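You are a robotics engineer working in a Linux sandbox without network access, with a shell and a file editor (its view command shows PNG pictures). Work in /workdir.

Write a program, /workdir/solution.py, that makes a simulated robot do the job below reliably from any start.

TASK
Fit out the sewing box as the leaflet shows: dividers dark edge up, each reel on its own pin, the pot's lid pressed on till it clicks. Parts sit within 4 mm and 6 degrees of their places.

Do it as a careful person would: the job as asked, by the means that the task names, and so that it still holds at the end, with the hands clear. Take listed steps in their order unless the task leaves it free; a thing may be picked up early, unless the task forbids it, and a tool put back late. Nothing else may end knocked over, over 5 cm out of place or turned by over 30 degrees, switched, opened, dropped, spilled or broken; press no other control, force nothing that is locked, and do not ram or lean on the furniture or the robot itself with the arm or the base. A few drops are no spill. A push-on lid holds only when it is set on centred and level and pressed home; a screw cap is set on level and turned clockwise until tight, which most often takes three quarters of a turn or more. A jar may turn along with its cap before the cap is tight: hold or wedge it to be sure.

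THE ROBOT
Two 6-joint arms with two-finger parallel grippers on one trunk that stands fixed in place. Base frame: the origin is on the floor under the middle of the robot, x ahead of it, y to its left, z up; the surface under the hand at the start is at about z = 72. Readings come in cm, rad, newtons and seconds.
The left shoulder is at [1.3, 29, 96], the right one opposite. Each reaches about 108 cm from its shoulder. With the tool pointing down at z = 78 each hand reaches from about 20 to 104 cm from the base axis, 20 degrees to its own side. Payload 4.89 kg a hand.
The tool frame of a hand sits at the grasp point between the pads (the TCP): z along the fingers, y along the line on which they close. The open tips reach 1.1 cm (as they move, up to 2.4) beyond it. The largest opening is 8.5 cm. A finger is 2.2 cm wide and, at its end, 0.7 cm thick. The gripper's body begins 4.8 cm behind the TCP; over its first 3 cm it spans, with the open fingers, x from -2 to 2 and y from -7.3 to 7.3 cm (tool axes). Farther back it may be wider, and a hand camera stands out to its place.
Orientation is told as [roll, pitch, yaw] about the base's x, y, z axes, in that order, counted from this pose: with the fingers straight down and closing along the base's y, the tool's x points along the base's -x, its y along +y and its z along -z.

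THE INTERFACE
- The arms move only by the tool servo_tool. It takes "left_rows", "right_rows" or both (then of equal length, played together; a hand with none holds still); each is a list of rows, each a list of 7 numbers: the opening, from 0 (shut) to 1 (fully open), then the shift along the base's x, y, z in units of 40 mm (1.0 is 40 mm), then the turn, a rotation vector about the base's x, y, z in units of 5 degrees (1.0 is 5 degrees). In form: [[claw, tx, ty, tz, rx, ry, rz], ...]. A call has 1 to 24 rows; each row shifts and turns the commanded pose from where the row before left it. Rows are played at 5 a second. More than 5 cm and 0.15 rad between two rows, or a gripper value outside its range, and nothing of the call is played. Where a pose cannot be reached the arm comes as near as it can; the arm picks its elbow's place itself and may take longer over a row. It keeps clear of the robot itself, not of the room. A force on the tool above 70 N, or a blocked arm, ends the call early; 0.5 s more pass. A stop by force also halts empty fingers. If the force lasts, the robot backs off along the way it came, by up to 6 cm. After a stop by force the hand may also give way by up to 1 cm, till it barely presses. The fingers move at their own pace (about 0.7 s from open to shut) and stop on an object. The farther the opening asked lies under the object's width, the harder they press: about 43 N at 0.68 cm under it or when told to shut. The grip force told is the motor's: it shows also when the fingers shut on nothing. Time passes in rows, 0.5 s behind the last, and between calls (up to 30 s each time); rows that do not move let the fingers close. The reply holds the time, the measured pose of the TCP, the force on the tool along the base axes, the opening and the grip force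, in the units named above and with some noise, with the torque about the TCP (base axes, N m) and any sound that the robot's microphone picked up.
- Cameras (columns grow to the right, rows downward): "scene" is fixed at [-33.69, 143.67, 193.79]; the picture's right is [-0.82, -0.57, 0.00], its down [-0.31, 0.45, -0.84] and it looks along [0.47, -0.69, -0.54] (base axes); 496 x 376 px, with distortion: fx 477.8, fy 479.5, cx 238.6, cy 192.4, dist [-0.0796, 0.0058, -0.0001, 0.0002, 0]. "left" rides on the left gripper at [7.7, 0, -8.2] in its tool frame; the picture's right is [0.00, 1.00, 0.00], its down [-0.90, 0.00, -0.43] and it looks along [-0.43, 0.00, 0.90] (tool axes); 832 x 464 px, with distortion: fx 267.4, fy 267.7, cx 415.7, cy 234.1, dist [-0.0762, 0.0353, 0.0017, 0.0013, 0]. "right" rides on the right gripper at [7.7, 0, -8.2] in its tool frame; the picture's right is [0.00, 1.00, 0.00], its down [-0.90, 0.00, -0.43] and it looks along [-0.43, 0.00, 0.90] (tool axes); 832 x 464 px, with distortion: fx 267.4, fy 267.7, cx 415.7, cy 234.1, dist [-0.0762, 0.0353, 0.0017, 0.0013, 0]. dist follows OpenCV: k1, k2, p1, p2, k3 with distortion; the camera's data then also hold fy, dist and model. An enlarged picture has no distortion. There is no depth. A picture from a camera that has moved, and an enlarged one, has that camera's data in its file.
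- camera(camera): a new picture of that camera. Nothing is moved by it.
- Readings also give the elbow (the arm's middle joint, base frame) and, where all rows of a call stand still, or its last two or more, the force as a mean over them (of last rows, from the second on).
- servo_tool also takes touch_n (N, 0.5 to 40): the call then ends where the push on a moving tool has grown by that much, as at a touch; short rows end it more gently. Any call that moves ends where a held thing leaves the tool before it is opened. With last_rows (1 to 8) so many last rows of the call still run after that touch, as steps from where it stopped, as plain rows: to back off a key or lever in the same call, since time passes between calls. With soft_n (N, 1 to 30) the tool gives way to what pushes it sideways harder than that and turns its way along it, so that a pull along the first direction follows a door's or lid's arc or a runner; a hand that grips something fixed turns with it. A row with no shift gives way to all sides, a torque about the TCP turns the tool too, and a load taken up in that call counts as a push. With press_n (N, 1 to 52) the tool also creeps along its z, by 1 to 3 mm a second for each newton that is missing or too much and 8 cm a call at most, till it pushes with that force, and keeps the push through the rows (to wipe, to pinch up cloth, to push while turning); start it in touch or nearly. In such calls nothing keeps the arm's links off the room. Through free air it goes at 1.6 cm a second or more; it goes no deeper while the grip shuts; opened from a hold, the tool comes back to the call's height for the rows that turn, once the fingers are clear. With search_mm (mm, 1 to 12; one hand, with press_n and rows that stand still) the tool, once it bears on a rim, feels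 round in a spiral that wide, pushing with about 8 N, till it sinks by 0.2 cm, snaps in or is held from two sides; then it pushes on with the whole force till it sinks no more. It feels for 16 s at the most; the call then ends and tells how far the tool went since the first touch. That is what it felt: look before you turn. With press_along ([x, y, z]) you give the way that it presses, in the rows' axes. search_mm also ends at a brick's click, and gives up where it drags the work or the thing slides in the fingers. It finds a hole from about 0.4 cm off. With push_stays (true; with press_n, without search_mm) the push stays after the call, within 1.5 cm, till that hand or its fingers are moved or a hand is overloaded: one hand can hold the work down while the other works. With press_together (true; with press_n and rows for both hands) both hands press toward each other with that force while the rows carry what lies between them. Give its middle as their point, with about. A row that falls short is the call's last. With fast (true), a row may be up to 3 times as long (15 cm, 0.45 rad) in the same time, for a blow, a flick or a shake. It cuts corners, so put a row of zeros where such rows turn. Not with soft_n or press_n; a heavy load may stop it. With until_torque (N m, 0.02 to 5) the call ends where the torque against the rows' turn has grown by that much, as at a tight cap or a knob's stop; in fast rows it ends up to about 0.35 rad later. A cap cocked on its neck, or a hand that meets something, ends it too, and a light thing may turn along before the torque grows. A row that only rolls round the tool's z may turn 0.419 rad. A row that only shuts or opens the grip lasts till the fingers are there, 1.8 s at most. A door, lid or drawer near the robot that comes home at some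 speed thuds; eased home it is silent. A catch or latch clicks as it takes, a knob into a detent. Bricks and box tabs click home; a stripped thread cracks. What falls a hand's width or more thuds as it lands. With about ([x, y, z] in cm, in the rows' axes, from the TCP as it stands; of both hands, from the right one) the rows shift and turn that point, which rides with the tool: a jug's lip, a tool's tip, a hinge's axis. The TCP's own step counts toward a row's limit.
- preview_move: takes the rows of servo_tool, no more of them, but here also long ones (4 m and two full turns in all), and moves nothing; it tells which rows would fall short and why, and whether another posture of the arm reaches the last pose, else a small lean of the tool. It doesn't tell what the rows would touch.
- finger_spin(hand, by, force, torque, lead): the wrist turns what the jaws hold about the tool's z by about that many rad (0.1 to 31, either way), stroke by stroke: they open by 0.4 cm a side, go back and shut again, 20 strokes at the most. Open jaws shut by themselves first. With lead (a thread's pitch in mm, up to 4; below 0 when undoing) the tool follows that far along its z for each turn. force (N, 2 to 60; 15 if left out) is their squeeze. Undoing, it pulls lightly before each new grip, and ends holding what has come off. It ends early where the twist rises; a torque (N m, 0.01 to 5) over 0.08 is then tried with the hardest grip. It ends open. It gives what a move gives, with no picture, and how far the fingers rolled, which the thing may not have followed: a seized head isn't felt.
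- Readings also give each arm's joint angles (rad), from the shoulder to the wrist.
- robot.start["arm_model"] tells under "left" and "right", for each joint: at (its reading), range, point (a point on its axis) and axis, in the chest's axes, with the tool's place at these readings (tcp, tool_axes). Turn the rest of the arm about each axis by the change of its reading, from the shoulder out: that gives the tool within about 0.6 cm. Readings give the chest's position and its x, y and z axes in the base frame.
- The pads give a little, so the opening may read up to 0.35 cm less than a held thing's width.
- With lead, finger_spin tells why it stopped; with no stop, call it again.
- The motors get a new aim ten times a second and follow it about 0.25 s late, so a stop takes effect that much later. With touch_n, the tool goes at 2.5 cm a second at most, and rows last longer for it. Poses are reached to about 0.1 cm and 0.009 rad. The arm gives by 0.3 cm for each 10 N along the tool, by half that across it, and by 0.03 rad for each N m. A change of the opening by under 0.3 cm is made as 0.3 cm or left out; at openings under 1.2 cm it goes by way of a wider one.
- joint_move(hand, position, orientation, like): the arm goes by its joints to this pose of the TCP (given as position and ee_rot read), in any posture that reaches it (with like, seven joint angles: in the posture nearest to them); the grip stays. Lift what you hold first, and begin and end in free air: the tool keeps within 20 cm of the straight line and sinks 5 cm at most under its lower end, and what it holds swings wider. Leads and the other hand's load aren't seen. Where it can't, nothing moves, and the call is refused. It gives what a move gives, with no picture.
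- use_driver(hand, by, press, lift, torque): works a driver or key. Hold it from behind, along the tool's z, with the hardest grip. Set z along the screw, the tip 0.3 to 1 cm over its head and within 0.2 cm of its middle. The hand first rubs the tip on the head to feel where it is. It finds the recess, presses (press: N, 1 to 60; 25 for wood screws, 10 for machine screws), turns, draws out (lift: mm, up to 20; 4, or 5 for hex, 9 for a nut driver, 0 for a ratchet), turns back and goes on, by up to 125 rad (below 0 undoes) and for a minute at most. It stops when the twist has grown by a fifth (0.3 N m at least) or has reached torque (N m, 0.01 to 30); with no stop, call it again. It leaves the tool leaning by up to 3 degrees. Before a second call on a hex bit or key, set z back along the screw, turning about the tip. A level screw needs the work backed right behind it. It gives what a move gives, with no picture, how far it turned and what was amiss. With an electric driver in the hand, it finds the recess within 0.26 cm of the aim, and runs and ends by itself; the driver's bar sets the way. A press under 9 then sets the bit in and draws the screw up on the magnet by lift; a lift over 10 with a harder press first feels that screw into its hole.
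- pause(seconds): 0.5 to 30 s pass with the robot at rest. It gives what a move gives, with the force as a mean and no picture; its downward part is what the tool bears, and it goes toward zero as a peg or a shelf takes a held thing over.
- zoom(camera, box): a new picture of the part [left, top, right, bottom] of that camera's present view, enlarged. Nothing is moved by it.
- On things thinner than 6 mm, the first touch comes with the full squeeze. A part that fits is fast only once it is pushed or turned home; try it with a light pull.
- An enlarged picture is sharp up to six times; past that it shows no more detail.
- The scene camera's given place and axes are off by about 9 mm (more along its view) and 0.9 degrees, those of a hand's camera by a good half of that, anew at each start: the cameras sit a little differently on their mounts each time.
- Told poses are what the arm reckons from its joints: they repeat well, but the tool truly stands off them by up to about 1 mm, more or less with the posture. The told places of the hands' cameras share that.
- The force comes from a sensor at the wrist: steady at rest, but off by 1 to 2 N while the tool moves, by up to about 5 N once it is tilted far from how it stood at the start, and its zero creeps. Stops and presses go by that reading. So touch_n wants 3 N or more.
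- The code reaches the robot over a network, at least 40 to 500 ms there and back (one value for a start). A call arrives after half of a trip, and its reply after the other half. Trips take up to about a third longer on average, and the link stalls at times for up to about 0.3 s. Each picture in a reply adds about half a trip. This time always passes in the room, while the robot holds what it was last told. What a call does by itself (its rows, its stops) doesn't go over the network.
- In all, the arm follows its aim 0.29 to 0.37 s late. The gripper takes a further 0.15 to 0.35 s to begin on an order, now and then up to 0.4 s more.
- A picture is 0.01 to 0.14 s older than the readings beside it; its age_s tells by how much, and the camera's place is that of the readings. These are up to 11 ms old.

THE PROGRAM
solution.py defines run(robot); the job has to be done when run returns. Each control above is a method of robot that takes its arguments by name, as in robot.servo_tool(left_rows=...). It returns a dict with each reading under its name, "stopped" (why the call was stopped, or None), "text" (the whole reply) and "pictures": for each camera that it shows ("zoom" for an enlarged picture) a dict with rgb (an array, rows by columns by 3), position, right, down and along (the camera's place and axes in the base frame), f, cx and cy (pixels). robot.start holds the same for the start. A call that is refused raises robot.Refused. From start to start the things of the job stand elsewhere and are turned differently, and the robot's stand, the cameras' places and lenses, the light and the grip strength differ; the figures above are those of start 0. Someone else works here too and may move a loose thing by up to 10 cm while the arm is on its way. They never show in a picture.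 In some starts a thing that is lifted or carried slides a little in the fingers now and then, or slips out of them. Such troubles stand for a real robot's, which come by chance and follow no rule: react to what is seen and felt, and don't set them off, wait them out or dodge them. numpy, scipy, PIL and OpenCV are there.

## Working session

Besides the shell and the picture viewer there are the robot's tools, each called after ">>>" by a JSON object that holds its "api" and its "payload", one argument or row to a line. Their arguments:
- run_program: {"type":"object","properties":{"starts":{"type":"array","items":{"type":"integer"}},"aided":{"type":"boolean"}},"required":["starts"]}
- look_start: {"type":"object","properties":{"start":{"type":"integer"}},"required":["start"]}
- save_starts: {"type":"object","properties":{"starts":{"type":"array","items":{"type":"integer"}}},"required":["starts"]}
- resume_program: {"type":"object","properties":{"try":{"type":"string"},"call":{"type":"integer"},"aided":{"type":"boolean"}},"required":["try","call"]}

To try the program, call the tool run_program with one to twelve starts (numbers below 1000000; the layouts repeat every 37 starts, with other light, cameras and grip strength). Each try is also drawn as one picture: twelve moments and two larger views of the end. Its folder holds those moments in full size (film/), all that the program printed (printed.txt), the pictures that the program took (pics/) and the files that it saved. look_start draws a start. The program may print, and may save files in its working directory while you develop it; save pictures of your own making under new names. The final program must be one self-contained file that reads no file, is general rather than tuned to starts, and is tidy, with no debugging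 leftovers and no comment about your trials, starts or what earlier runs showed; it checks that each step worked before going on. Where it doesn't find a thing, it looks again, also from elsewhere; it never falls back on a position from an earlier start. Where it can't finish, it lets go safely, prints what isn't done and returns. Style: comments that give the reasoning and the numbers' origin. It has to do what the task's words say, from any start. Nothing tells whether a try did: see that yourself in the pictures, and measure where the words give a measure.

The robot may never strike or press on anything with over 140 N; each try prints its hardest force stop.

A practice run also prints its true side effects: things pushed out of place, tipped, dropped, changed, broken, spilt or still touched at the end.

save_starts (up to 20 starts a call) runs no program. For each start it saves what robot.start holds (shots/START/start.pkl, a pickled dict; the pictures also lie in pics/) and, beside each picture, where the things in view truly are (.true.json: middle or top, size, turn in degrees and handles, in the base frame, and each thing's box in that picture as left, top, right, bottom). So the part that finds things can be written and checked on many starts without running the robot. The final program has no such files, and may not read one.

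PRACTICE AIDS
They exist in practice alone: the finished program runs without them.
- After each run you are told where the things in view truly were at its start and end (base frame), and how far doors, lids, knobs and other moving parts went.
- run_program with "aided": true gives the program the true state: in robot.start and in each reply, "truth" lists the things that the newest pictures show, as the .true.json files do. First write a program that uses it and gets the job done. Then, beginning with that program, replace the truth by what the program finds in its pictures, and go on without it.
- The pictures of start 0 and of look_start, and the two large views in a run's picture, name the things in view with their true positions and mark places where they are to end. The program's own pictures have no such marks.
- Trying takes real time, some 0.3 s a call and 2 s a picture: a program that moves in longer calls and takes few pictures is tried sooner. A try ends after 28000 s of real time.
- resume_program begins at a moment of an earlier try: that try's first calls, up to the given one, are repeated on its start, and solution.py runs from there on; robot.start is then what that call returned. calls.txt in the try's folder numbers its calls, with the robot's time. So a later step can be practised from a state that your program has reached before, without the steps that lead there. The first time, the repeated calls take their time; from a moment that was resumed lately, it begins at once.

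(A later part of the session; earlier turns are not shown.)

```bash
cd /workdir && cat src/d_view.py src/f_hand.py
```

```text
# --------------------------------------------------------------------------- pictures

def told_camera(picture):
    T = np.eye(4)
    T[:3] = np.array([picture[k] for k in ("right", "down", "along", "position")]).T
    return T


class View:
    """One enlarged (so undistorted) picture, with the camera's corrected pose."""

    def __init__(self, picture, correction, gains, tool, opening):
        self.image = cv2.GaussianBlur((picture["rgb"] * gains).astype(np.float32), (0, 0), 0.9)
        self.size = np.array(self.image.shape[1::-1])
        self.focal, self.centre = picture["f"], np.array([picture["cx"], picture["cy"]])
        self.told = told_camera(picture)
        self.camera = self.told @ correction
        self.tool = tool
        self.gripper = gripper_shape(opening, margin=0.15)
        # Most of a picture is plain surface, so its median contrast is that of the grain.
        rows = self.image[::8]
        self.grain = np.median(norm(rows[:, 2:] - rows[:, :-2]) / (rows[:, 1:-1].mean(axis=2) + 60))

    @property
    def eye(self):
        return self.camera[:3, 3]

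    def local(self, points):
        return (points - self.eye) @ self.camera[:3, :3]

    def project(self, points):
        q = self.local(points)
        return self.focal * q[..., :2] / np.maximum(q[..., 2:], 0.1) + self.centre

    def frames(self, points):
        pixels = self.project(points)
        return ((pixels > 4) & (pixels < self.size - 5)).all(axis=1)

    def shows(self, points, things=()):
        """Whether points are in the picture and hidden neither by the gripper nor by `things`."""
        seen = self.frames(points)
        for shape, T in [(self.gripper, self.tool), *things]:
            seen[seen] = ~shape.hides(T, self.eye, points[seen])
        return seen

    def sample(self, pixels, image=None):
        image = self.image if image is None else image
        return cv2.remap(image, pixels.astype(np.float32), None, cv2.INTER_LINEAR, borderMode=cv2.BORDER_REPLICATE)

    def colours(self, points, things):
        """The colours of those points that are in sight."""
        return self.sample(self.project(points)[None])[0][self.shows(points, things)]

    def edges_of(self, shape, T, others):
        """The edge samples in sight: points, directions in the picture, weights."""
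        points, tangents, weights, index = shape.outline(T, self.eye)
        seen = self.shows(points, [(shape, T), *others])
        points = points[seen]
        ways = self.project(points + 0.01 * tangents[seen]) - self.project(points)
        return points, ways / norm(ways)[:, None], weights[seen], index[seen]

    def match(self, shape, T, others, reach):
        """Finds the picture's edge within `reach` cm of each sample.

        Returns the samples, the normals of the planes through the eye and the edges found,
        the samples' distances from these planes (cm; infinite without an edge) and weights.
        """
        points, ways, weights, index = self.edges_of(shape, T, others)
        if not len(points):
            return points, points, weights, weights, index
        pixels, across = self.project(points), ways[:, ::-1] * [1, -1]
        span = np.maximum(reach * self.focal / self.local(points)[:, 2], 2.0)
        n = int(min(span.max(), 60)) + 3
        lines = pixels[:, None] + np.arange(-n, n + 1)[:, None] * across[:, None]
        colours = sum(self.sample(lines + k * ways[:, None]) for k in (-2, 0, 2)) / 3
        slope = norm(colours[:, 2:] - colours[:, :-2])
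        left, mid, right = slope[:, :-2], slope[:, 1:-1], slope[:, 2:]
        contrast = mid / (colours[:, 2:-2].mean(axis=2) + 60)
        offsets = np.arange(2 - n, n - 1) / span[:, None]
        peaks = (mid >= left) & (mid > right) & (abs(offsets) <= 1) & (contrast > 0.02 + 1.7 * self.grain)
        merit = peaks * np.sqrt(np.minimum(contrast, 0.5)) * np.exp(-1.5 * offsets ** 2)
        best = np.arange(len(points)), merit.argmax(axis=1)
        fraction = (left[best] - right[best]) / np.minimum(2 * (left[best] + right[best]) - 4 * mid[best], -1e-6)
        found = pixels + (best[1] + 2 - n + np.clip(fraction, -1, 1))[:, None] * across
        normals = np.c_[across, ((self.centre - found) * across).sum(axis=1) / self.focal] @ self.camera[:3, :3].T
        normals /= norm(normals)[:, None]
        misses = np.where(merit[best] > 0, ((points - self.eye) * normals).sum(axis=1), np.inf)
        return points, normals, misses, weights, index


def fit(views, shape, start, slack, others=(), reaches=(0.15, 0.1, 0.07, 0.07)):
    """Moves a shape till its edges lie on those in the pictures (robust Gauss-Newton).

    `slack` is how far it may plausibly be from `start`: shifts and turns in its own axes.
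    Returns the pose and the share of the expected edges that were found in place.
    """
    slack, pivot = np.asarray(slack, float), pose(shape.middle)
    state, T, share = np.zeros(6), start, 0.0
    for reach in reaches:
        rows = []
        for view in views:
            points, normals, misses, weights, _ = view.match(shape, T, others, reach)
            normals = normals @ T[:3, :3]
            # An edge is located to half a pixel, and the shapes are true to 0.15 mm.
            noise = np.hypot(0.015, 0.5 * view.local(points)[:, 2] / view.focal)
            rows.append(np.c_[normals, np.cross(apply(inverse(T @ pivot), points), normals), misses, weights, noise])
        rows = np.vstack(rows)
        J, misses, weights, noise = rows[:, :6], np.minimum(rows[:, 6], 1e3), rows[:, 7], rows[:, 8]
        if (misses < 1e3).sum() < 8:
            return T, 0.0
        step = np.zeros(6)
        for scale in (reach, reach / 2, reach / 4, reach / 4):
            w = weights / (4 * noise ** 2) / (1 + ((misses + J @ step) / np.maximum(scale, 1.5 * noise)) ** 2) ** 2
            step = -np.linalg.solve(J.T @ (J * w[:, None]) + np.diag(slack ** -2), J.T @ (w * misses) + state / slack ** 2)
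        state += step
        T = start @ pivot @ pose(state[:3], state[3:]) @ inverse(pivot)
        found = abs(misses + J @ step) < 2 * noise
        share = weights[found].sum() / weights.sum()
        if (weights == TELLING).any():
            share *= (1 + found[weights == TELLING].mean()) / 2
    return T, share


def slopes_of(image, blur):
    """Colour gradients along columns and rows, relative to the brightness so that shade does not matter."""
    soft = cv2.GaussianBlur(image, (0, 0), blur)
    scale = np.float32(np.hypot(blur, 1.2)) / (soft.mean(axis=2, keepdims=True) + 60)
    return [np.gradient(soft, axis=k) * scale for k in (1, 0)]


def edge_merit(slopes, ways):
    """0 to 1: how clearly an edge runs along `ways`. Saturates, so that a few strong edges do not win."""
    across = norm(slopes[0] * ways[..., 1:] - slopes[1] * ways[..., :1])
    lengthwise = norm(slopes[0] * ways[..., :1] + slopes[1] * ways[..., 1:])
    return across / (across + lengthwise + 0.06)


def slide_each(views, shape, starts, shifts, others=(), blur=0.06):
    """Shifts each start pose to where most edge lies under its outline; returns them, the best first."""
    scores, totals = np.zeros((len(starts), len(shifts))), np.full((len(starts), 1), 5.0)
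    for view in views:
        distance = max(view.local(apply(starts[0], shape.middle))[2], 8)
        slopes = slopes_of(view.image, max(0.8, blur * view.focal / distance))
        for k, T in enumerate(starts):
            points, ways, weights, _ = view.edges_of(shape, T, others)
            if len(points):
                some = slice(None, None, 1 + int(len(points) * blur / 18) * 2)
                pixels = view.project(points[some] + shifts[:, None])
                scores[k] += edge_merit([view.sample(pixels, s) for s in slopes], np.float32(ways[some])) @ weights[some]
                totals[k] += weights[some].sum()
    # Among equals the least shift wins.
    scores = scores / totals - 0.005 * norm(shifts)
    return [shifted(starts[k], shifts[scores[k].argmax()]) for k in np.argsort(-scores.max(axis=1), kind="stable")]


def slide(views, shape, starts, shifts, others=()):
    return slide_each(views, shape, starts, shifts, others)[0]


def grid(reach, step, axes=np.eye(3)[:2]):
    """Shifts along the given axes, up to `reach` either way."""
    ranges = [np.arange(-int(r / step), int(r / step) + 1) * step for r in np.broadcast_to(reach, len(axes))]
    return np.stack(np.meshgrid(*ranges), axis=-1).reshape(-1, len(axes)) @ np.asarray(axes)


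# --------------------------------------------------------------------------- an arm

OPEN = 8.52  # the opening that a gripper value of 1 gives
STILL = (np.zeros(3), np.zeros(3))


class Trouble(Exception):
    """A step did not work out. The caller looks at what there is and tries anew."""


class Hand:
    """One arm with its gripper and its camera. `T` is the tool's measured pose."""

    def __init__(self, robot, name):
        self.robot, self.name = robot, name
        model = robot.start["arm_model"][name]
        points, axes = np.array(model["point"]), np.array(model["axis"])
        self.base = points[0] + robot.start["chest position"]
        self.span = norm(np.cross(points[[3, 4]] - points[[1, 3]], axes[1])).sum()
        self.offset = (points[5] - points[0]) @ axes[1]
        self.knuckle = abs((points[6] - points[5]) @ axes[5])
        self.length = abs((model["tcp"] - points[5]) @ axes[6])
        self.asked, self.gripping, self.sounds = OPEN, False, []
        self.read(robot.start)
        self.lens = robot.start["pictures"][name]
        self.mount = inverse(self.T) @ told_camera(self.lens)
        # These are found by Job.calibrate.
        self.correction, self.gains, self.table, self.calibrated = np.eye(4), np.ones(3), TABLE, False

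    def read(self, reply):
        self.T = pose(reply[self.name + "_position"])
        self.T[:3, :3] = Rotation.from_euler("xyz", reply[self.name + "_ee_rot"]).as_matrix() @ np.diag([-1, 1, -1])
        self.opening = reply[self.name + "_opening"]
        self.force = np.array(reply[self.name + "_wrist_force"])
        self.torque = np.array(reply[self.name + "_wrist_torque"])
        self.sounds += [text for text in reply["text"].splitlines() if text.startswith("heard")]
        return reply["stopped"]

    def bearing(self, T):
        """The direction of the upright plane in which the arm bends, and the wrist as seen from the base."""
        wrist = T[:3, 3] - self.length * T[:3, 2] - self.base
        return np.arctan2(wrist[1], wrist[0]) - np.arcsin(np.clip(self.offset / norm(wrist[:2]), -1, 1)), wrist

    def roll(self, T):
        return wrap(heading_of(T) - self.bearing(T)[0])

    def reaches(self, T):
        """Whether the elbow stays short of straight and of folded, and the wrist off the table and its stops (3.05 rad)."""
        bearing, wrist = self.bearing(T)
        side = np.array([-np.sin(bearing), np.cos(bearing), 0])
        forearm_end = wrist - self.offset * side - self.knuckle * unit(np.cross(T[:3, 2], side))
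        return 14 < norm(forearm_end) < self.span - 1.5 and (self.base + forearm_end)[2] > self.table + 10 and abs(self.roll(T)) < 2.7

    def rows(self, steps):
        """(shift, turn) steps in the servo tool's units of 4 cm and 5 degrees."""
        claw = min(max(self.asked / OPEN, 0), 1)
        return {self.name + "_rows": [[float(x) for x in (claw, *(shift / 4), *(np.degrees(turn) / 5))] for shift, turn in steps]}

    def play(self, steps, **options):
        """Plays the steps, 24 to a call. Returns why it stopped early."""
        for k in range(0, len(steps), 24):
            stopped = self.read(self.robot.servo_tool(**self.rows(steps[k:k + 24]), **options))
            if stopped and self.gripping and "left the tool" in stopped:
                self.gripping = False
                raise Trouble("it slipped out of the fingers")
            if stopped:
                return stopped
        return None

    def path(self, goals, pace):
        """Steps along straight lines; the tool rolls the way round that avoids the wrist's stops."""
        steps = []
        for A, B in zip([self.T, *goals], goals):
            first, last = (self.bearing(T)[0] + self.roll(T) for T in (A, B))
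            tilt = turn_between(pose(turn=-UP * first) @ A, pose(turn=-UP * last) @ B)
            shift = B[:3, 3] - A[:3, 3]
            n = int(max(norm(shift) / pace, np.hypot(last - first, norm(tilt)) / min(pace / 15, 0.08 + pace / 70))) + 1
            stages = [pose(turn=UP * (first + (last - first) * t)) @ pose(turn=tilt * t) for t in np.linspace(0, 1, n + 1)]
            steps += [(shift / n, turn_between(a, b)) for a, b in zip(stages, stages[1:])]
        return steps

    def can_go(self, *goals):
        """Asks the robot, which also knows where the arm would meet its own body."""
        if not all(self.reaches(T) for T in goals):
            return False
        steps = next(steps for steps in (self.path(goals, pace) for pace in (15, 40, 400)) if len(steps) <= 24)
        try:
            return "would fall short" not in self.robot.preview_move(**self.rows(steps))["text"]
        except self.robot.Refused:
            return False

    def go(self, *goals, pace=3.0, tolerance=0.3):
        """Moves through free air and makes sure that it got there."""
        for legs in (goals, goals[-1:]):
            stopped = self.play(self.path(legs, pace) + [STILL])
            if stopped:
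                raise Trouble(f"the {self.name} arm was stopped: {stopped}")
            if norm((self.T - goals[-1])[:3, 3]) < tolerance:
                return
        raise Trouble(f"the {self.name} arm did not get to its goal")

    def feel(self, *goals, force=5.0, pace=0.2):
        """Moves slowly and stops at a touch; returns whether it met something."""
        return self.play(self.path(goals, pace), touch_n=force) is not None

    def settle(self, goal, tolerance=0.035):
        """Works off what friction in the joints leaves over; a gain under 1 keeps that from hunting."""
        for _ in range(6):
            shift, turn = (goal - self.T)[:3, 3], turn_between(self.T, goal)
            if norm(shift[:2]) < tolerance and abs(shift[2]) < 0.08 and abs(turn).max() < 0.007:
                return
            self.play([(0.7 * shift, 0.6 * turn * (abs(turn) > 0.004))])
            tolerance += 0.005

    def jaws(self, width):
        self.asked, self.gripping = width, False
        self.play([STILL, STILL])

    def grip(self, width):
        """Asked for 6 mm less than the width, the fingers press with about 40 N."""
        self.jaws(width - 0.6)
        self.gripping = self.opening > width - 0.35
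        if not self.gripping:
            raise Trouble("the fingers shut on nothing")

    def backed(self, distance):
        return self.T @ pose(-UP * distance)

    def view_pose(self, point, heading, lean, distance):
        """The pose that shows `point` 14 degrees off the camera's axis, where the fingers do not hide it."""
        T = tool_pose((0, 0, 0), heading, lean)
        sight = distance * np.array([0, -np.sin(rad(14)), np.cos(rad(14))])
        return shifted(T, point - apply(T @ self.mount, sight))

    def look(self, points=None, margin=1.0):
        """A picture, enlarged so that it just holds the points with a margin in cm."""
        size = np.array(self.lens["rgb"].shape[1::-1])
        low, high = np.zeros(2), size
        if points is not None:
            q = apply(inverse(self.T @ self.mount @ self.correction), points)
            scale, centre = self.lens["f"] / np.maximum(q[:, 2:], 1), [self.lens["cx"], self.lens["cy"]]
            low = np.clip(((q[:, :2] - margin) * scale).min(axis=0) + centre, 0, size)
            high = np.clip(((q[:, :2] + margin) * scale).max(axis=0) + centre, 0, size)
        half = size / 2 * np.clip(((high - low) / size).max(), 1 / 6, 1)
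        middle = np.clip((low + high) / 2, half, size - half)
        reply = self.robot.zoom(camera=self.name, box=[int(x) for x in (*(middle - half), *(middle + half))])
        picture = reply["pictures"]["zoom"]
        self.T = told_camera(picture) @ inverse(self.mount)
        return View(picture, self.correction, self.gains, self.T, self.opening)
```

```bash
cd /workdir && cat src/e_find.py
```

```text
# --------------------------------------------------------------------------- finding things

# Hue range in degrees and least saturation, after the colour cast has been taken out.
# Colours that are close to the table's also have a greatest saturation and a least brightness.
COLOURS = {
    "red": (-5, 12, 0.4), "red thread": (-8, 12, 0.45),
    "orange": (20, 39, 0.5), "orange thread": (14, 28, 0.6),
    "yellow": (43, 62, 0.35), "yellow thread": (35, 55, 0.55),
    "green": (85, 150, 0.2), "green thread": (70, 150, 0.3),
    "blue": (190, 235, 0.2), "blue thread": (190, 235, 0.15),
    "purple": (255, 325, 0.15), "purple thread": (255, 350, 0.15),
    "pink": (-28, -4, 0.25), "brass": (38, 56, 0.48), "dark wood": (0, 25, 0.12), "felt": (65, 150, 0.12),
    "blue button": (170, 260, 0.08), "lit orange thread": (20, 33, 0.68, 1, 140), "pale wood": (32, 46, 0.22, 0.42, 140),
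}
TABLE_TINT = np.array([1.0, 0.79, 0.52])  # the oak top, which serves as the grey card
# A part in plain sight scores 0.7 to 1; clutter seldom reaches 0.5.
SEEN, SURE = 0.55, 0.8


def colour_match(image, colour):
    """0 to 1 for each pixel; the borders of a class are soft, 5 degrees and 0.1 wide."""
    def within(low, high, least, most=1, darkest=25):
        hues = np.clip(1 - (abs(wrap(hue - (low + high) / 2, 360)) - (high - low) / 2) / 5, 0, 1)
        return hues * np.clip(1 + np.minimum(saturation - least, most - saturation) / 0.1, 0, 1) * (value > darkest)

    hue, saturation, value = cv2.split(cv2.cvtColor(image, cv2.COLOR_RGB2HSV))
    return within(*COLOURS[colour])


def paint_match(views, kind, T, others):
    """0 to 1: whether the thing's colours are where they should be."""
    scores = []
    for colour, points, share in kind.paint:
        found = np.vstack([view.colours(apply(T, points), [(kind.shape, T), *others]) for view in views])
        if len(found) > 2:
            scores.append(min(1, colour_match(found[None], colour).mean() / share))
    return (np.mean(scores) + min(scores)) / 2 if scores else 0.0


def scan(view, kind, rest, reach):
    """Yields the likeliest poses within `reach` of the pose `rest`, at any turn about the vertical.

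    The picture is redrawn as seen from above, at the height of the thing's top. There the top's
    outline and colours are the same everywhere, so all places can be scored at once.
    """
    shape, middle = kind.shape, apply(rest, kind.shape.middle)
    above = middle + 100 * UP
    points, tangents, weights, _ = shape.outline(rest, above)
    seen = ~shape.hides(rest, above, points)
    middle[2] = np.percentile(points[seen, 2], 70)
    seen = np.flatnonzero(seen & (abs(points[:, 2] - middle[2]) < 0.7))
    seen = seen[::1 + len(seen) // 160 * 2]
    paint = [(colour, apply(rest, p), share) for colour, p, share in kind.paint]
    paint = [(colour, p[~shape.hides(rest, above, p)], share) for colour, p, share in paint]
    paint = [entry for entry in paint if len(entry[1]) > 2]

    cell = max(0.1, shape.radius / 60, reach / 150)
    inner, border = int(reach / cell), int(1.5 * shape.radius / cell) + 2
    side = 2 * inner + 1
    steps = np.arange(-inner - border, inner + border + 1) * cell
    ground = np.stack([*np.meshgrid(middle[0] + steps, middle[1] + steps), np.zeros((len(steps),) * 2)], axis=-1)
    soft = cv2.GaussianBlur(view.image, (0, 0), 0.4 * cell * view.focal / norm(middle - view.eye))

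    def from_above(height):
        pixels = view.project(ground + height * UP)
        return view.sample(np.clip(pixels, 0, view.size), soft), ((pixels > 2) & (pixels < view.size - 3)).all(axis=2)

    plan, inside = from_above(middle[2])
    slopes = slopes_of(plan, 0.6)
    edges = [cv2.dilate(edge_merit(slopes, np.float32([np.cos(a), np.sin(a)])) * inside, np.ones((3, 3)))
             for a in np.arange(12) * np.pi / 12]
    colours = {}
    for colour, spots, _ in paint:
        plan, inside = from_above(spots[:, 2].mean())
        colours[colour] = np.float32(colour_match(plan, colour) * inside)

    def gather(maps, spots, weights, turn):
        total = np.zeros((side, side), np.float32)
        offsets = np.rint(apply(turn, spots - middle)[:, :2] / cell).astype(int) + border
        for values, (x, y), weight in zip(maps, offsets, weights / weights.sum()):
            cv2.scaleAdd(values[y:y + side, x:x + side], weight, total, total)
        return total

    period = kind.period if rest[2, 2] > 0.9 else 2 * np.pi
    best, best_turn = np.zeros((side, side), np.float32), np.zeros((side, side))
    for angle in np.arange(0, period + 1e-6, 2 * cell / shape.radius):
        turn = pose(turn=UP * angle)
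        bins = np.rint((np.arctan2(tangents[seen, 1], tangents[seen, 0]) + angle) * 12 / np.pi).astype(int) % 12
        score = gather([edges[k] for k in bins], points[seen], weights[seen], turn)
        for colour, spots, share in paint:
            score *= 0.3 + 0.7 * np.minimum(gather(itertools.repeat(colours[colour]), spots, np.ones(len(spots)), turn) / share, 1)
        best_turn[score > best] = angle
        best = np.maximum(best, score)
    for _ in range(60):
        y, x = np.unravel_index(best.argmax(), best.shape)
        if best[y, x] < 0.1:
            return
        cv2.circle(best, (int(x), int(y)), int(max(1.2, shape.radius / 5) / cell), 0, -1)
        yield shifted(turned(rest, middle, UP * best_turn[y, x]), ((x - inner) * cell, (y - inner) * cell, 0))


def track(views, kind, T, others, reach=0.6, depth=0.0):
    """Measures a thing that rests within `reach` of pose T, and within `depth` of it along the sight line.

    Returns how well it was recognised (0 to 1) and its pose.
    """
    shape = kind.shape
    middle = apply(T, shape.middle)
    ray = (views[0].eye - middle) / norm(views[0].eye - middle)
    turns = (0, -1, 1, -2, 2) if kind.period or abs(T[2, 2]) < 0.9 else (0,)
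    starts = [turned(T, middle, UP * k * 0.15 / shape.radius) for k in turns]
    T = slide(views, shape, starts, grid((reach, reach, depth / 2), 0.12, [(1, 0, 0), (0, 1, 0), 2 * ray]), others)
    vertical = abs(T[2, :3])
    T, share = fit(views, shape, T, np.r_[0.3 - vertical * (0 if depth else 0.25), 0.002 + 0.05 * vertical], others)
    return share * paint_match(views, kind, T, others), T


def locate(views, kind, rest, reach, heights, others, count):
    """All sightings of a kind standing near the pose `rest` at one of the heights, as (quality, pose).

    A candidate from one picture has to suit the other pictures too. That tells its height,
    and rules out the parts that are only printed on the leaflet.
    """
    found = []
    for view in views:
        fresh = (T for T in scan(view, kind, rest, reach)
                 if not overlap(kind.shape, T, [*others, *((kind.shape, X) for quality, X in found if quality > SURE)]))
        for T in itertools.islice(fresh, count):
            ray = apply(T, UP * kind.height) - view.eye
            found += [track(views, kind, shifted(T, ray * (z - T[2, 3]) / ray[2]), others, 0.4) for z in heights]
    return found


def locate_box(view, kind, rest, reach, others=(), depth=1.8):
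    """Sightings of the box. From above it is the same both ways round but for its pins, so both are tried."""
    return [track([view], kind, T @ pose(turn=UP * turn), others, 0.5, depth)
            for T in itertools.islice(scan(view, kind, rest, reach), 2) for turn in (0, np.pi)]


def best_of(sightings):
    return max(sightings, key=lambda sighting: sighting[0], default=(0.0, None))


def colour_spots(views, colour, point, reach, others):
    """Yields the places round `point` at which the pictures agree on a small patch of this colour."""
    places = point + grid((reach, reach, 3), 0.5, np.eye(3))
    score = np.ones(len(places))
    for view in views:
        match, cm = np.float32(colour_match(view.image, colour)), view.focal / view.local(point)[2]
        patch = cv2.GaussianBlur(match, (0, 0), 0.7 * cm) - 0.9 * cv2.GaussianBlur(match, (0, 0), 3 * cm)
        x, y = np.clip(view.project(places), 0, view.size - 1).astype(int).T
        score *= 0.03 + np.maximum(patch[y, x], 0) * view.frames(places)
    for _ in range(12):
        spot = places[score.argmax()]
        score[norm(places - spot) < 2.5] = 0
        if all(shape.depth(apply(inverse(T), spot)) < 0 for shape, T in others):
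            yield spot


def tumbled_guesses(views, kind, point, reach, others):
    """A small part is tried in all attitudes where its colour is. Yields a shape, its poses and shifts for them."""
    look = kind.toppled or kind
    colour, points, _ = look.paint[0]
    step = rad(26 if kind.period else 16)
    attitudes = [pose(turn=UP * yaw) @ pose(turn=(tilt, 0, 0)) @ pose(turn=UP * spin) @ pose(-points.mean(axis=0))
                 for tilt in np.linspace(0, np.pi, 2 * round(np.pi / 2 / step) + 1)
                 for yaw in np.arange(0, 2 * np.pi, step / (np.sin(tilt) + 1e-6))
                 for spin in np.arange(0, kind.period + 1e-6, step)]
    for spot in itertools.islice(colour_spots(views, colour, point, reach, others), 3 if reach > 5 else 1):
        yield look.shape, [shifted(T, spot) for T in attitudes], grid(look.shape.radius / 4, 0.3, np.diag([1, 1, 2]))


def divider_guesses(views, kind, point, reach, others):
    """A divider is sought flat and on edge in the view from above. That leaves its height and its slope open."""
    for tilt, height in ((90, -1.5), (90, 0.5), (90, -3), (0, -1), (0, 1), (180, -1.5)):
        rest = pose(point + UP * height, (rad(tilt), 0, 0)) @ pose(-kind.shape.middle)
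        look = kind.look_at(rest)
        free = (T for T in scan(views[0], look, rest, reach) if overlap(look.shape, T, others) < 0.15)
        for T in itertools.islice(free, 2 if tilt else 4):
            middle, x = apply(T, look.shape.middle), T[:3, 0]
            ray = unit(middle - views[0].eye)
            starts = [turned(turned(T, middle, x * roll), middle, np.cross(x, ray) * slope)
                      for roll in (-0.4, 0, 0.4) for slope in np.linspace(-0.3, 0.3, 13)]
            yield look.shape, starts, grid((0.8, 0.3, 1), 0.25, [x, np.cross(x, ray), 2.5 * ray])


def track_fallen(views, kind, T, others):
    """Measures a thing near pose T that may be tilted any way. Returns the quality and the pose."""
    look, slack = kind.look_at(T), [1, 1, 1, 0.5, 0.5, 0.5 if kind.period else 0.001]
    T, share = fit(views, look.shape, T, slack, others, (0.5, 0.4, 0.3, 0.2, 0.15, 0.1, 0.07))
    return share * paint_match(views, look, T, others) * (overlap(look.shape, T, others) < 0.03), T


def locate_fallen(views, kind, point, reach, others):
    """Sightings of a part that lies anyhow within `reach` of `point`."""
    found = []
    for shape, starts, shifts in (divider_guesses if kind in DIVIDERS else tumbled_guesses)(views, kind, point, reach, others):
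        found += [track_fallen(views, kind, T, others) for T in slide_each(views, shape, starts, shifts, blur=0.15)[:6]]
        if best_of(found)[0] > SURE:
            break
    return found


def fit_held(view, kind, T, squared):
    """Measures a part in the fingers. It can slide along the pads, and swing about the line on which they close."""
    shape, y = kind.shape, view.tool[:3, 1]
    x = np.cross(y, UP)
    # A divider is seen edge-on, which tells nothing of its height.
    drop = 0 if squared or kind in DIVIDERS else 1.2
    slack = [0.06, 0.1, 0.005 + drop / 3, 0.003, 0.001 if squared else 0.003, 0.01]
    shifts = grid((0.11, 0.16, drop), 0.05, [x, y, UP])
    best, share = fit([view], shape, slide([view], shape, [T], shifts[shifts[:, 2] < 0.6]), slack)
    T = shifted(T, y * (y @ (best - T)[:3, 3]))
    pads = apply(view.tool, UP * (tip_reach(kind.width) - 0.8))
    # Its weight pulls it straight down; any other move has to suit the picture clearly better.
    for swings, gain in (([0], 0.06), (range(-10, 11), 0.1))[:1 if squared else 2]:
        starts = [turned(T, pads, y * k * 0.13 / shape.radius) for k in swings]
        moved = fit([view], shape, slide([view], shape, starts, grid((1.2, drop), 0.07, [x, UP])), slack)
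        if moved[1] > share + gain:
            best, share = moved
    return best, share
```

```bash
cd /workdir && sed -n 1,420p src/g_job.py
```

```text
# --------------------------------------------------------------------------- the job

TRAY_OFFSET = 27  # from the middle of the box to that of a tray set down beside it
CARRY = 20  # the tool's height over the table while it turns a fallen part, which may hang down by 10 cm
CLEAR = 7.5  # over the table nothing stands higher than the pincushion in the box, 6.6 cm


@dataclass(eq=False)
class Part:
    name: str
    kind: Kind
    seat: np.ndarray  # where it belongs, in the box's frame
    side: int  # the side of the box on which it is looked for first
    pose: np.ndarray = None  # where it was last seen while loose
    fitted: np.ndarray = None  # where it sits in the box's frame, once that has been checked
    last: np.ndarray = None  # where to look first, once it has been lost
    avoid: list = field(default_factory=list)  # tool poses at which taking it has failed


def leaflet():
    """The parts and their places, in the leaflet's order."""
    def seat(column, row, z=FLOOR, yaw=np.pi / 2):
        return pose((column * PITCH_X, row * PITCH_Y, z), UP * yaw)

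    parts = [Part(f"{name} long divider", LONG, seat(0, row, yaw=0), -1) for name, row in (("back", 0.5), ("front", -0.5))]
    parts += [Part(f"{name} short divider", SHORT, seat(column, 0), -1) for name, column in (("left", -0.5), ("right", 0.5))]
    for row, colours in ((1, ("red", "orange", "yellow")), (0, ("green", "blue", "purple"))):
        parts += [Part(f"{colour} reel", reel_kind(colour), seat(k - 1, row), 1) for k, colour in enumerate(colours)]
    return parts + [Part("pincushion", CUSHION, seat(-0.996, -0.995), 1), Part("button pot", POT, seat(0, -1), 1),
                    Part("thimble", THIMBLE, seat(1, -1, PEG_TOP - 2.0), 1), Part("lid", LID, seat(0, -1, 4.45), 1)]


def twins(kind, T):
    """All the poses in which the thing looks as it does at T."""
    return [T @ pose(turn=UP * a) for a in np.arange(0, 6.28, kind.period or rad(15))]


def grip_pose(kind, lean):
    """The tool's pose in the part's frame. The pads, 1.1 cm to each side, are centred on what they cover."""
    lowest = kind.clear + 1.1 * abs(np.sin(lean))
    middle = (lowest + min(kind.height, 4.4)) / 2
    return tool_pose((kind.grip_x, 0, middle), 0, lean) @ pose(UP * ((middle - lowest) / np.cos(lean) - tip_reach(kind.width)))


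def clash(tool, opening, obstacles):
    """How deep the gripper, with 1.5 mm to spare, would cut into the obstacles."""
    return gripper_shape(round(opening, 1)).depth(apply(inverse(tool), obstacles)).max(initial=-0.15) + 0.15


@dataclass
class Pick:
    """A way to pick up a fallen part, and to set it down again better."""
    tool: np.ndarray
    width: float
    spare: float  # the fingers may be stopped this far short and still hold it
    lean: float  # of the tool, as it sets the part down
    flat: bool  # a divider, squarely held by its two long edges
    cost: float


def picks(kind, T):
    """Yields grips that close level. Leaning the tool then turns the part about that line, by up to 85 degrees."""
    shape, divider = kind.shape, kind in DIVIDERS
    size, lines = np.ptp(shape.corners, axis=0), []
    for edge in (T[:3, 2], T[:3, 1], *(X[:3, 0] for X in twins(kind, T))):
        y = np.cross(UP, edge)
        if norm(y) > 0.3 and all(unit(y) @ other < 0.995 for other in lines):
            lines += [unit(y), -unit(y)]
    if divider:
        spots = [(k * size[0], 0, size[2] / 2) for k in (0, -0.28, 0.28, -0.42, 0.42)]
    else:
        spots = [(0, 0, k * min(size[2], 4.4)) for k in (0.72, 0.5)]
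    for y, (rank, spot) in itertools.product(lines, enumerate(spots)):
        across, width, spot = abs(y @ T[:3, :3]), np.ptp(apply(T, shape.corners) @ y), apply(T, spot)
        skew = np.arccos(min(1, max(across[2], across[:2].max() if kind.period else norm(across[:2]))))
        if width > OPEN - 1.2 or skew > (0.8 if divider else 0.45):
            continue
        # `square` is the lean at which the tool would point straight at the part's top, or else at a side.
        ahead, endwise = np.cross(y, UP), across[2] > 0.7
        top = T[:3, 0 if endwise or divider else 2]
        square = np.arctan2(-top @ ahead, top[2])
        if endwise or divider:
            square = wrap(square, np.pi / 2) * bool(kind.period)
        section = apply(T, shape.corners * (not divider, 1, 1))[:, 2] + divider * (spot - apply(T, shape.middle))[2]
        for lean in {np.clip(square, rad(-20), rad(35)), *([] if divider else rad([-20, 0, 20]))}:
            # Let go less than 27 degrees from a face, it settles on that face; each quarter turn left takes another round.
            wanted = [(abs(k), wrap(lean - square - k * np.pi / 2)) for k in (0, 1, -1, 2)]
            rounds, ideal = next(option for option in wanted if rad(-20 - 27) < option[1] < rad(65 + 27))
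            final = np.clip(ideal, rad(-20), rad(65))
            bite = min(spot[2] - section.min() - 0.08, 0.3 + endwise if divider else 0.9)
            tool = tool_pose(spot, np.arctan2(ahead[1], ahead[0]), lean) @ pose(-UP * tip_reach(width))
            tool = shifted(tool, UP * (1.1 * abs(np.sin(lean)) * (not divider) - bite))
            cost = 1.5 * (rounds + endwise) + 3 * skew + 1.5 * abs(ideal - final) + 0.5 * abs(lean) + 0.1 * rank
            yield Pick(tool, width, max(bite - 0.25, 0.25), final, divider and endwise and skew < 0.14, cost)


def deviation(kind, T, seat):
    """How far a part's middle is from its place, and by what angle it is off."""
    angle = min(norm(turn_between(X, seat)) for X in twins(kind, T)) if kind.period else np.arccos(min(T[:3, 2] @ seat[:3, 2], 1))
    return norm(apply(T - seat, kind.shape.middle)), angle


class Job:
    def __init__(self, robot):
        self.hands = [Hand(robot, name) for name in ("left", "right")]
        self.hand = self.hands[0]  # the one at work; the other is parked
        self.parts = leaflet()
        self.pot = next(p for p in self.parts if p.kind is POT)
        self.box = None
        self.part = None  # the one being worked on
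        self.source = None  # the pose from which it was taken
        self.held = None  # its pose in the tool's frame, while it is in the fingers

    # ---- getting about

    @property
    def forward(self):
        return yaw_of(self.box) + np.pi / 2

    def contents(self, but=None):
        return [(p.kind.shape, self.box @ p.fitted) for p in self.parts if p is not but and p.fitted is not None]

    def things(self, but=None):
        loose = [(p.kind.shape, p.pose) for p in self.parts if p is not but and p.pose is not None]
        return [(BOX.shape, self.box), *self.contents(but), *loose]

    def route(self, goal):
        """Up, across and down, with the fingertips (2.5 cm under the TCP) above everything."""
        lowest = self.hand.table + CLEAR + 2.5
        return [*(at_height(T, max(T[2, 3], lowest)) for T in (self.hand.T, goal)), goal]

    def travel(self, goal):
        self.hand.go(*self.route(goal))

    def park(self, hand):
        """Out to its own side, clear of the other arm and higher than the leaflet (27 cm)."""
        height = hand.table + 36
        rest = tool_pose((hand.base[0] + 40, hand.base[1] + 8 * np.sign(hand.base[1]), height), 0)
        rise = at_height(hand.T, height)
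        for _ in range(10):
            if not hand.reaches(rise):
                rise = shifted(rise, 0.1 * (rest - rise)[:3, 3])
        hand.go(at_height(hand.T, max(hand.T[2, 3], hand.table + CLEAR + 2.5)), rise, rest, pace=4)

    def use(self, hand):
        if hand is not self.hand:
            self.park(self.hand)
            self.hand = hand
        if not hand.calibrated:
            self.calibrate()

    def nearest_hand(self, point):
        return min(self.hands, key=lambda hand: norm((point - hand.base)[:2]) - 10 * (hand is self.hand))

    def view_from(self, point, turn, lean, distance):
        """Moves the camera over a point, leaning more or less where the reach wants that."""
        hand = self.hand
        for extra in (0, 10, -10, 20, -20, 30):
            goal = hand.view_pose(point, self.forward + rad(turn), rad(lean + extra), distance)
            if -25 <= lean + extra <= 45 and hand.can_go(*self.route(goal)):
                hand.asked = OPEN
                hand.go(*self.route(goal), tolerance=3)
                return True
        return False

    def look_round(self, point, reach):
        """Three pictures from well apart, which fix all six freedoms of a thing."""
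        patch, views = point + circle(reach, 0, reach), []
        for turn, lean in ((0, 5), (60, 35), (-60, 35), (0, 40), (30, 30), (-30, 30)):
            if len(views) < 3 and self.view_from(point, turn, lean, 17 + reach):
                views.append(self.hand.look(patch, 0))
        if len(views) < 2:
            raise Trouble("the camera cannot be brought round it")
        return views

    # ---- the box

    def find_box(self):
        """Looks out from the parking places, first ahead and then to the sides."""
        for turn in (0, -0.7, 0.7):
            found = []
            for hand in self.hands:
                self.park(hand)
                heading = turn * np.sign(hand.base[1])
                hand.go(tool_pose(hand.T[:3, 3], heading))
                ahead = pose(hand.T[:3, 3] + (15 * np.cos(heading), 15 * np.sin(heading), 0))
                found += locate_box(hand.look(), BOX, at_height(ahead, hand.table), 55)
            quality, T = best_of(found)
            if quality > SEEN:
                self.box = T
                self.use(self.nearest_hand(apply(T, (-TRAY_OFFSET, 0, 0))))
                return
        raise Trouble("the box is not in sight")

    def calibrate(self):
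        """Finds how the camera truly sits on the hand: from all sides it must see the box in one place.

        Turning about the vertical shows its sideways errors, and leaning shows those along the tool.
        """
        hand, sightings, tints = self.hand, [], []
        rim = BOX.paint[0][1][::8]
        table = np.vstack([line((-10, y, 0), (10, y, 0), 20) for y in (-13, -12, -11, 11, 12, 13)])

        def misfit(x):
            box, correction = pose(x[:3], UP * x[3]), pose(x[4:7], x[7:])
            gaps = [apply(told @ correction @ seen - box, rim).ravel() / 0.05 for told, seen in sightings]
            # The mounts are stated to be off by about 0.5 cm and 0.5 degrees.
            return np.concatenate([*gaps, x[4:7] / 0.5, x[7:] / 0.01, [(x[2] - TABLE) / 0.3]])

        gap = np.inf
        for turn, lean, distance in ((0, 5, 32), (0, 30, 22), (70, 10, 25), (0, -15, 24), (-70, 10, 25), (-30, 25, 22), (30, 25, 22)):
            if len(sightings) == 5 or not self.view_from(apply(self.box, UP * 2.5), turn, lean, distance):
                continue
            view = hand.look(apply(self.box, BOX.shape.corners), 1 if sightings else 6)
            T = self.spot_box(view, depth=1.8)
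            T, share = fit([view], self.filled_box.shape, T, [1, 1, 1, 0.03, 0.03, 0.03], (), (0.3, 0.2, 0.12, 0.08, 0.06))
            if share > SEEN:
                sightings.append((view.told, inverse(view.camera) @ T))
                tints.append(view.colours(apply(T, table), [(BOX.shape, T)]) / hand.gains)
                x = least_squares(misfit, np.r_[T[:3, 3], yaw_of(T), np.zeros(6)], x_scale="jac").x
                self.box, hand.correction, hand.table = pose(x[:3], UP * x[3]), pose(x[4:7], x[7:]), x[2]
                gap = 0.05 * abs(misfit(x)[:-7]).max()
        if len(sightings) < 3 or gap > 0.25:
            raise Trouble(f"the {hand.name} camera's views of the box do not agree")
        tints = np.vstack(tints)
        hand.gains = np.clip(TABLE_TINT / np.median(tints / (tints[:, :1] + 1e-3), axis=0), 0.85, 1.15)
        hand.calibrated = True

    @property
    def filled_box(self):
        return replace(BOX, shape=BOX.shape.holding([(p.kind.shape, p.fitted) for p in self.parts if p.fitted is not None]))

    def spot_box(self, view, depth=0.0):
        """Searches 14 cm round the box's last place. Once parts are in, it is known which way round it is."""
        kind = self.filled_box
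        found = locate_box(view, kind, at_height(self.box, self.hand.table), 14, self.in_hand(), depth)
        quality, T = best_of(s for s in found if not kind.shape.load or s[1][:3, 0] @ self.box[:3, 0] > 0)
        return T if quality > 0.3 else self.box

    def check_box(self, view):
        """Measures the box anew. It is light, and gives way a little at each part."""
        def refit(T):
            _, T = track([view], kind, T, self.in_hand(), 0.4)
            return fit([view], kind.shape, T, [0.2, 0.2, 0.1, 0.002, 0.002, 0.02], self.in_hand(), (0.08, 0.06))[::-1]

        kind = self.filled_box
        share, T = refit(self.box)
        # Moved by just one compartment, it would still show two thirds of its edges in place.
        if share < 0.72:
            share, T = best_of([(share, T), refit(T), refit(self.spot_box(view))])
        if share < SEEN:
            raise Trouble("the box is not where it was")
        self.box = pose(apply(T, UP * RIM) - UP * RIM, UP * yaw_of(T))

    def in_hand(self):
        return [] if self.held is None else [(self.part.kind.shape, self.hand.T @ self.held)]

    # ---- finding and taking a part

    def survey(self, point, turn=0, reach=14):
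        """Looks at a patch of the table from two places and notes all the loose parts on it."""
        self.use(self.nearest_hand(point))
        hand, rest = self.hand, pose((*point[:2], self.hand.table + TRAY_FLOOR), UP * self.forward)
        patch = apply(rest, [(x, y, z) for x in (-reach, reach) for y in (-reach, reach) for z in (0, 3)])
        views = [hand.look(patch, 0) for lean in (0, 25) if self.view_from(rest[:3, 3], turn, lean, 2.2 * reach)]
        # Of two like parts the later is served first, so that the one that is missing is missed at once.
        waiting = [p for p in self.parts[::-1] if p.fitted is None]
        for part in waiting:
            if views and part.pose is not None and norm((part.pose - rest)[:2, 3]) < reach + 2:
                part.pose = None
        kinds = dict.fromkeys(p.kind for p in waiting if p.pose is None)
        found = [(*sighting, kind) for kind in kinds
                 for sighting in locate(views, kind, rest, reach + 2, (hand.table, rest[2, 3]), self.things(), 4 if kind in (*DIVIDERS, THIMBLE) else 2)]
        # The surest sightings claim their room first; long dividers before the short ones that would fit into them.
        for quality, T, kind in sorted(found, key=lambda s: -s[0] - 0.1 * (s[2] is LONG)):
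            part = next((p for p in waiting if p.kind is kind and p.pose is None), None)
            if part and quality > SEEN and not overlap(kind.shape, T, self.things()):
                part.pose = self.set_down(T)

    def set_down(self, T):
        """Levels a measured pose on the table or a tray, whichever is nearer."""
        z = min(self.hand.table, self.hand.table + TRAY_FLOOR, key=lambda z: abs(z - T[2, 3]))
        return pose((*T[:2, 3], z), UP * yaw_of(T))

    def find(self, part, upset):
        """Searches where it was last, on its side of the box, and then all round.

        A part that may have been `upset` is looked at from all sides even if it seems to stand.
        """
        def beside(x, y):
            return apply(self.box, (x * part.side, y, 0))

        searches = [] if part.last is None else [(part.last, 0, 15)]
        searches += [(beside(TRAY_OFFSET, 2), 0, 14), (beside(TRAY_OFFSET, 2), -40, 18)]
        searches += [(beside(x, y), 0, 16) for x, y in ((5, 0), (45, 2), (27, -16), (0, -16), (-27, 2))]
        for point, turn, reach in searches:
            if part.pose is None and part.fitted is None:
                self.survey(point, turn, reach)
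                if part.pose is None or upset:
                    self.salvage(part, point)
        if part.pose is None and part.fitted is None:
            raise Trouble("it is not in sight")

    def obstacles(self, part, point):
        """Points on and in the other things that are near enough to be in the gripper's way."""
        points = np.vstack([apply(T, np.vstack([shape.edges[:, :3], shape.corners, shape.filling])) for shape, T in self.things(part)])
        return points[norm(points - point) < 10]

    def best_twin(self, hand, part, T, grip, opening, heading, avoid=()):
        """Of the like poses of a part, the one at which a grip has room and is reached; and its cost."""
        obstacles, options = self.obstacles(part, T[:3, 3]), [(np.inf, T)]
        for X in twins(part.kind, T):
            tool = X @ grip
            if hand.reaches(tool) and hand.reaches(shifted(tool, UP * (CLEAR + 1))):
                cost = abs(wrap(heading_of(tool) - heading)) + 5 * clash(tool, opening, obstacles)
                cost += 2 * sum(norm(turn_between(tool, failed)) < 0.6 for failed in avoid)
                options.append((cost, X))
        return min(options, key=lambda option: option[0])

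    def plan(self, part):
        """Chooses the hand and the grip: upright if the reach allows, else leaning."""
        options = []
        for hand, lean in itertools.product(self.hands, rad([0, 5, 10, 15, 20, -10])):
            grip = grip_pose(part.kind, lean)
            # Facing the back of the box keeps the camera away from the leaflet.
            putting, seat = self.best_twin(hand, part, self.box @ part.seat, grip, part.kind.width + 0.5, self.forward - 0.1)
            taking, source = self.best_twin(hand, part, part.pose, grip, part.kind.width + 1.2, yaw_of(seat), part.avoid)
            cost = taking + putting + 2 * abs(lean) + 0.8 * (hand is not self.hand)
            options.append((cost, hand, grip, source, inverse(self.box) @ seat))
        cost, hand, grip, source, seat = min(options, key=lambda option: option[0])
        if cost == np.inf:
            raise Trouble("no hand reaches both it and its place")
        part.pose, part.seat = source, seat
        self.use(hand)
        return grip

    def recheck(self, part, reach):
        """A close look at a loose part. Returns how far it is from where it was thought to be."""
        view = self.hand.look(apply(part.pose, part.kind.shape.corners), reach + 0.5)
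        quality, T = track([view], part.kind, self.set_down(part.pose), self.things(part), reach)
        before, part.pose = part.pose, self.set_down(T)
        if quality < SEEN - 0.1:
            raise Trouble("it is no longer where it was")
        return norm(apply(part.pose - before, part.kind.shape.corners)[:, :2]).max()

    def take(self, part):
        kind = part.kind
        for _ in range(3):
            grip, hand = self.plan(part), self.hand
            hand.asked = min(kind.width + 3.5, OPEN)
            self.travel(at_height(part.pose @ grip, hand.table + CLEAR + 2.5))
            if self.recheck(part, 1.0) < 0.6:
                break
        goal = part.pose @ grip
        hand.asked = kind.width + 1.2
        hand.go(at_height(goal, hand.T[2, 3]))
        hand.settle(at_height(goal, hand.T[2, 3]), 0.06)
        if hand.feel(goal, force=5, pace=0.4) and hand.T[2, 3] > goal[2, 3] + 0.3:
            part.avoid.append(goal)
            raise Trouble("the fingers met something on their way down")
        if self.recheck(part, 0.5) > 0.35:
            raise Trouble("it has been moved")
        held = inverse(hand.T) @ part.pose
        hand.grip(kind.width)
        self.check_grip(part)
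        self.held, self.source, part.pose = held, part.pose, None
        hand.go(shifted(hand.T, UP * 1.5), pace=0.6)

    def check_grip(self, part):
        if abs(self.hand.opening - part.kind.width) > 0.3:
            raise Trouble("it is not in the fingers")

    # ---- putting a part in

    def over_seat(self, part, height, aside=0.0):
        """The tool pose that holds the part over its place, with its foot at this height over the table."""
        return self.box @ at_height(part.seat, height) @ pose((aside, 0, 0)) @ inverse(self.held)

    def slanted(self, part, height, along, slant, nudge):
        """The tool pose that has the part's near edge at this height, and the rest of it higher."""
        level = shifted(self.box @ at_height(part.seat, height) @ pose((along, 0, 0)), nudge)
        edge = apply(level, (part.kind.shape.corners[:, 0].min(), 0, 0))
        return turned(level, edge, -level[:3, 1] * rad(slant)) @ inverse(self.held)

    def measure_held(self, part, squared=False):
        """Measures the box and the part in the fingers from one camera pose, so that the camera's errors cancel."""
        hand, shape = self.hand, part.kind.shape
        self.check_grip(part)
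        wide = hand.look(apply(self.box, BOX.shape.corners))
        points = apply(hand.T @ self.held, shape.edges[shape.edges[:, 0] < (-3.5 if part.kind in DIVIDERS else 2.5), :3])
        if part.kind is LID:
            points = np.vstack([points, apply(self.box @ self.pot.fitted, POT.shape.corners)])
        close = hand.look(points, 1.5 if part.kind in DIVIDERS else 1.0)
        best, share = fit_held(close, part.kind, hand.T @ self.held, squared)
        if share < 0.3:
            raise Trouble("it cannot be made out in the fingers")
        self.held = inverse(hand.T) @ best
        self.check_box(wide)
        if part.kind is LID:
            # The pot has 3 mm of play in its compartment, and the lid goes where the pot is.
            others = self.things(self.pot) + self.in_hand()
            T = slide([close], POT.shape, [self.box @ self.pot.seat], grid((0.15, 0.35), 0.05, self.box[:3, :2].T), others)
            T, share = fit([close], POT.shape, T, [0.1, 0.1, 0.01, 0.002, 0.002, 0.002], others, (0.1, 0.07))
            if share > SEEN:
                self.pot.fitted = inverse(self.box) @ T

    def line_up(self, part):
        """Carries the part over its place and down to 1.5 cm above it, looking after each move."""
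        hand, kind = self.hand, part.kind
        for _ in range(4):
            goal = self.over_seat(part, kind.entry + 1.5, kind.aside)
            high = shifted(goal, UP * (CLEAR - 1 - kind.entry))
            hand.go(at_height(hand.T, high[2, 3]), high, pace=2.5)
            if hand.feel(goal, force=5, pace=0.4):
                hand.go(shifted(hand.T, UP * 1.0), pace=0.5)
            self.measure_held(part)
            goal = self.over_seat(part, kind.entry + 1.5, kind.aside)
            if norm((goal - hand.T)[:2, 3]) < 0.6 and norm(turn_between(hand.T, goal)) < 0.06:
```

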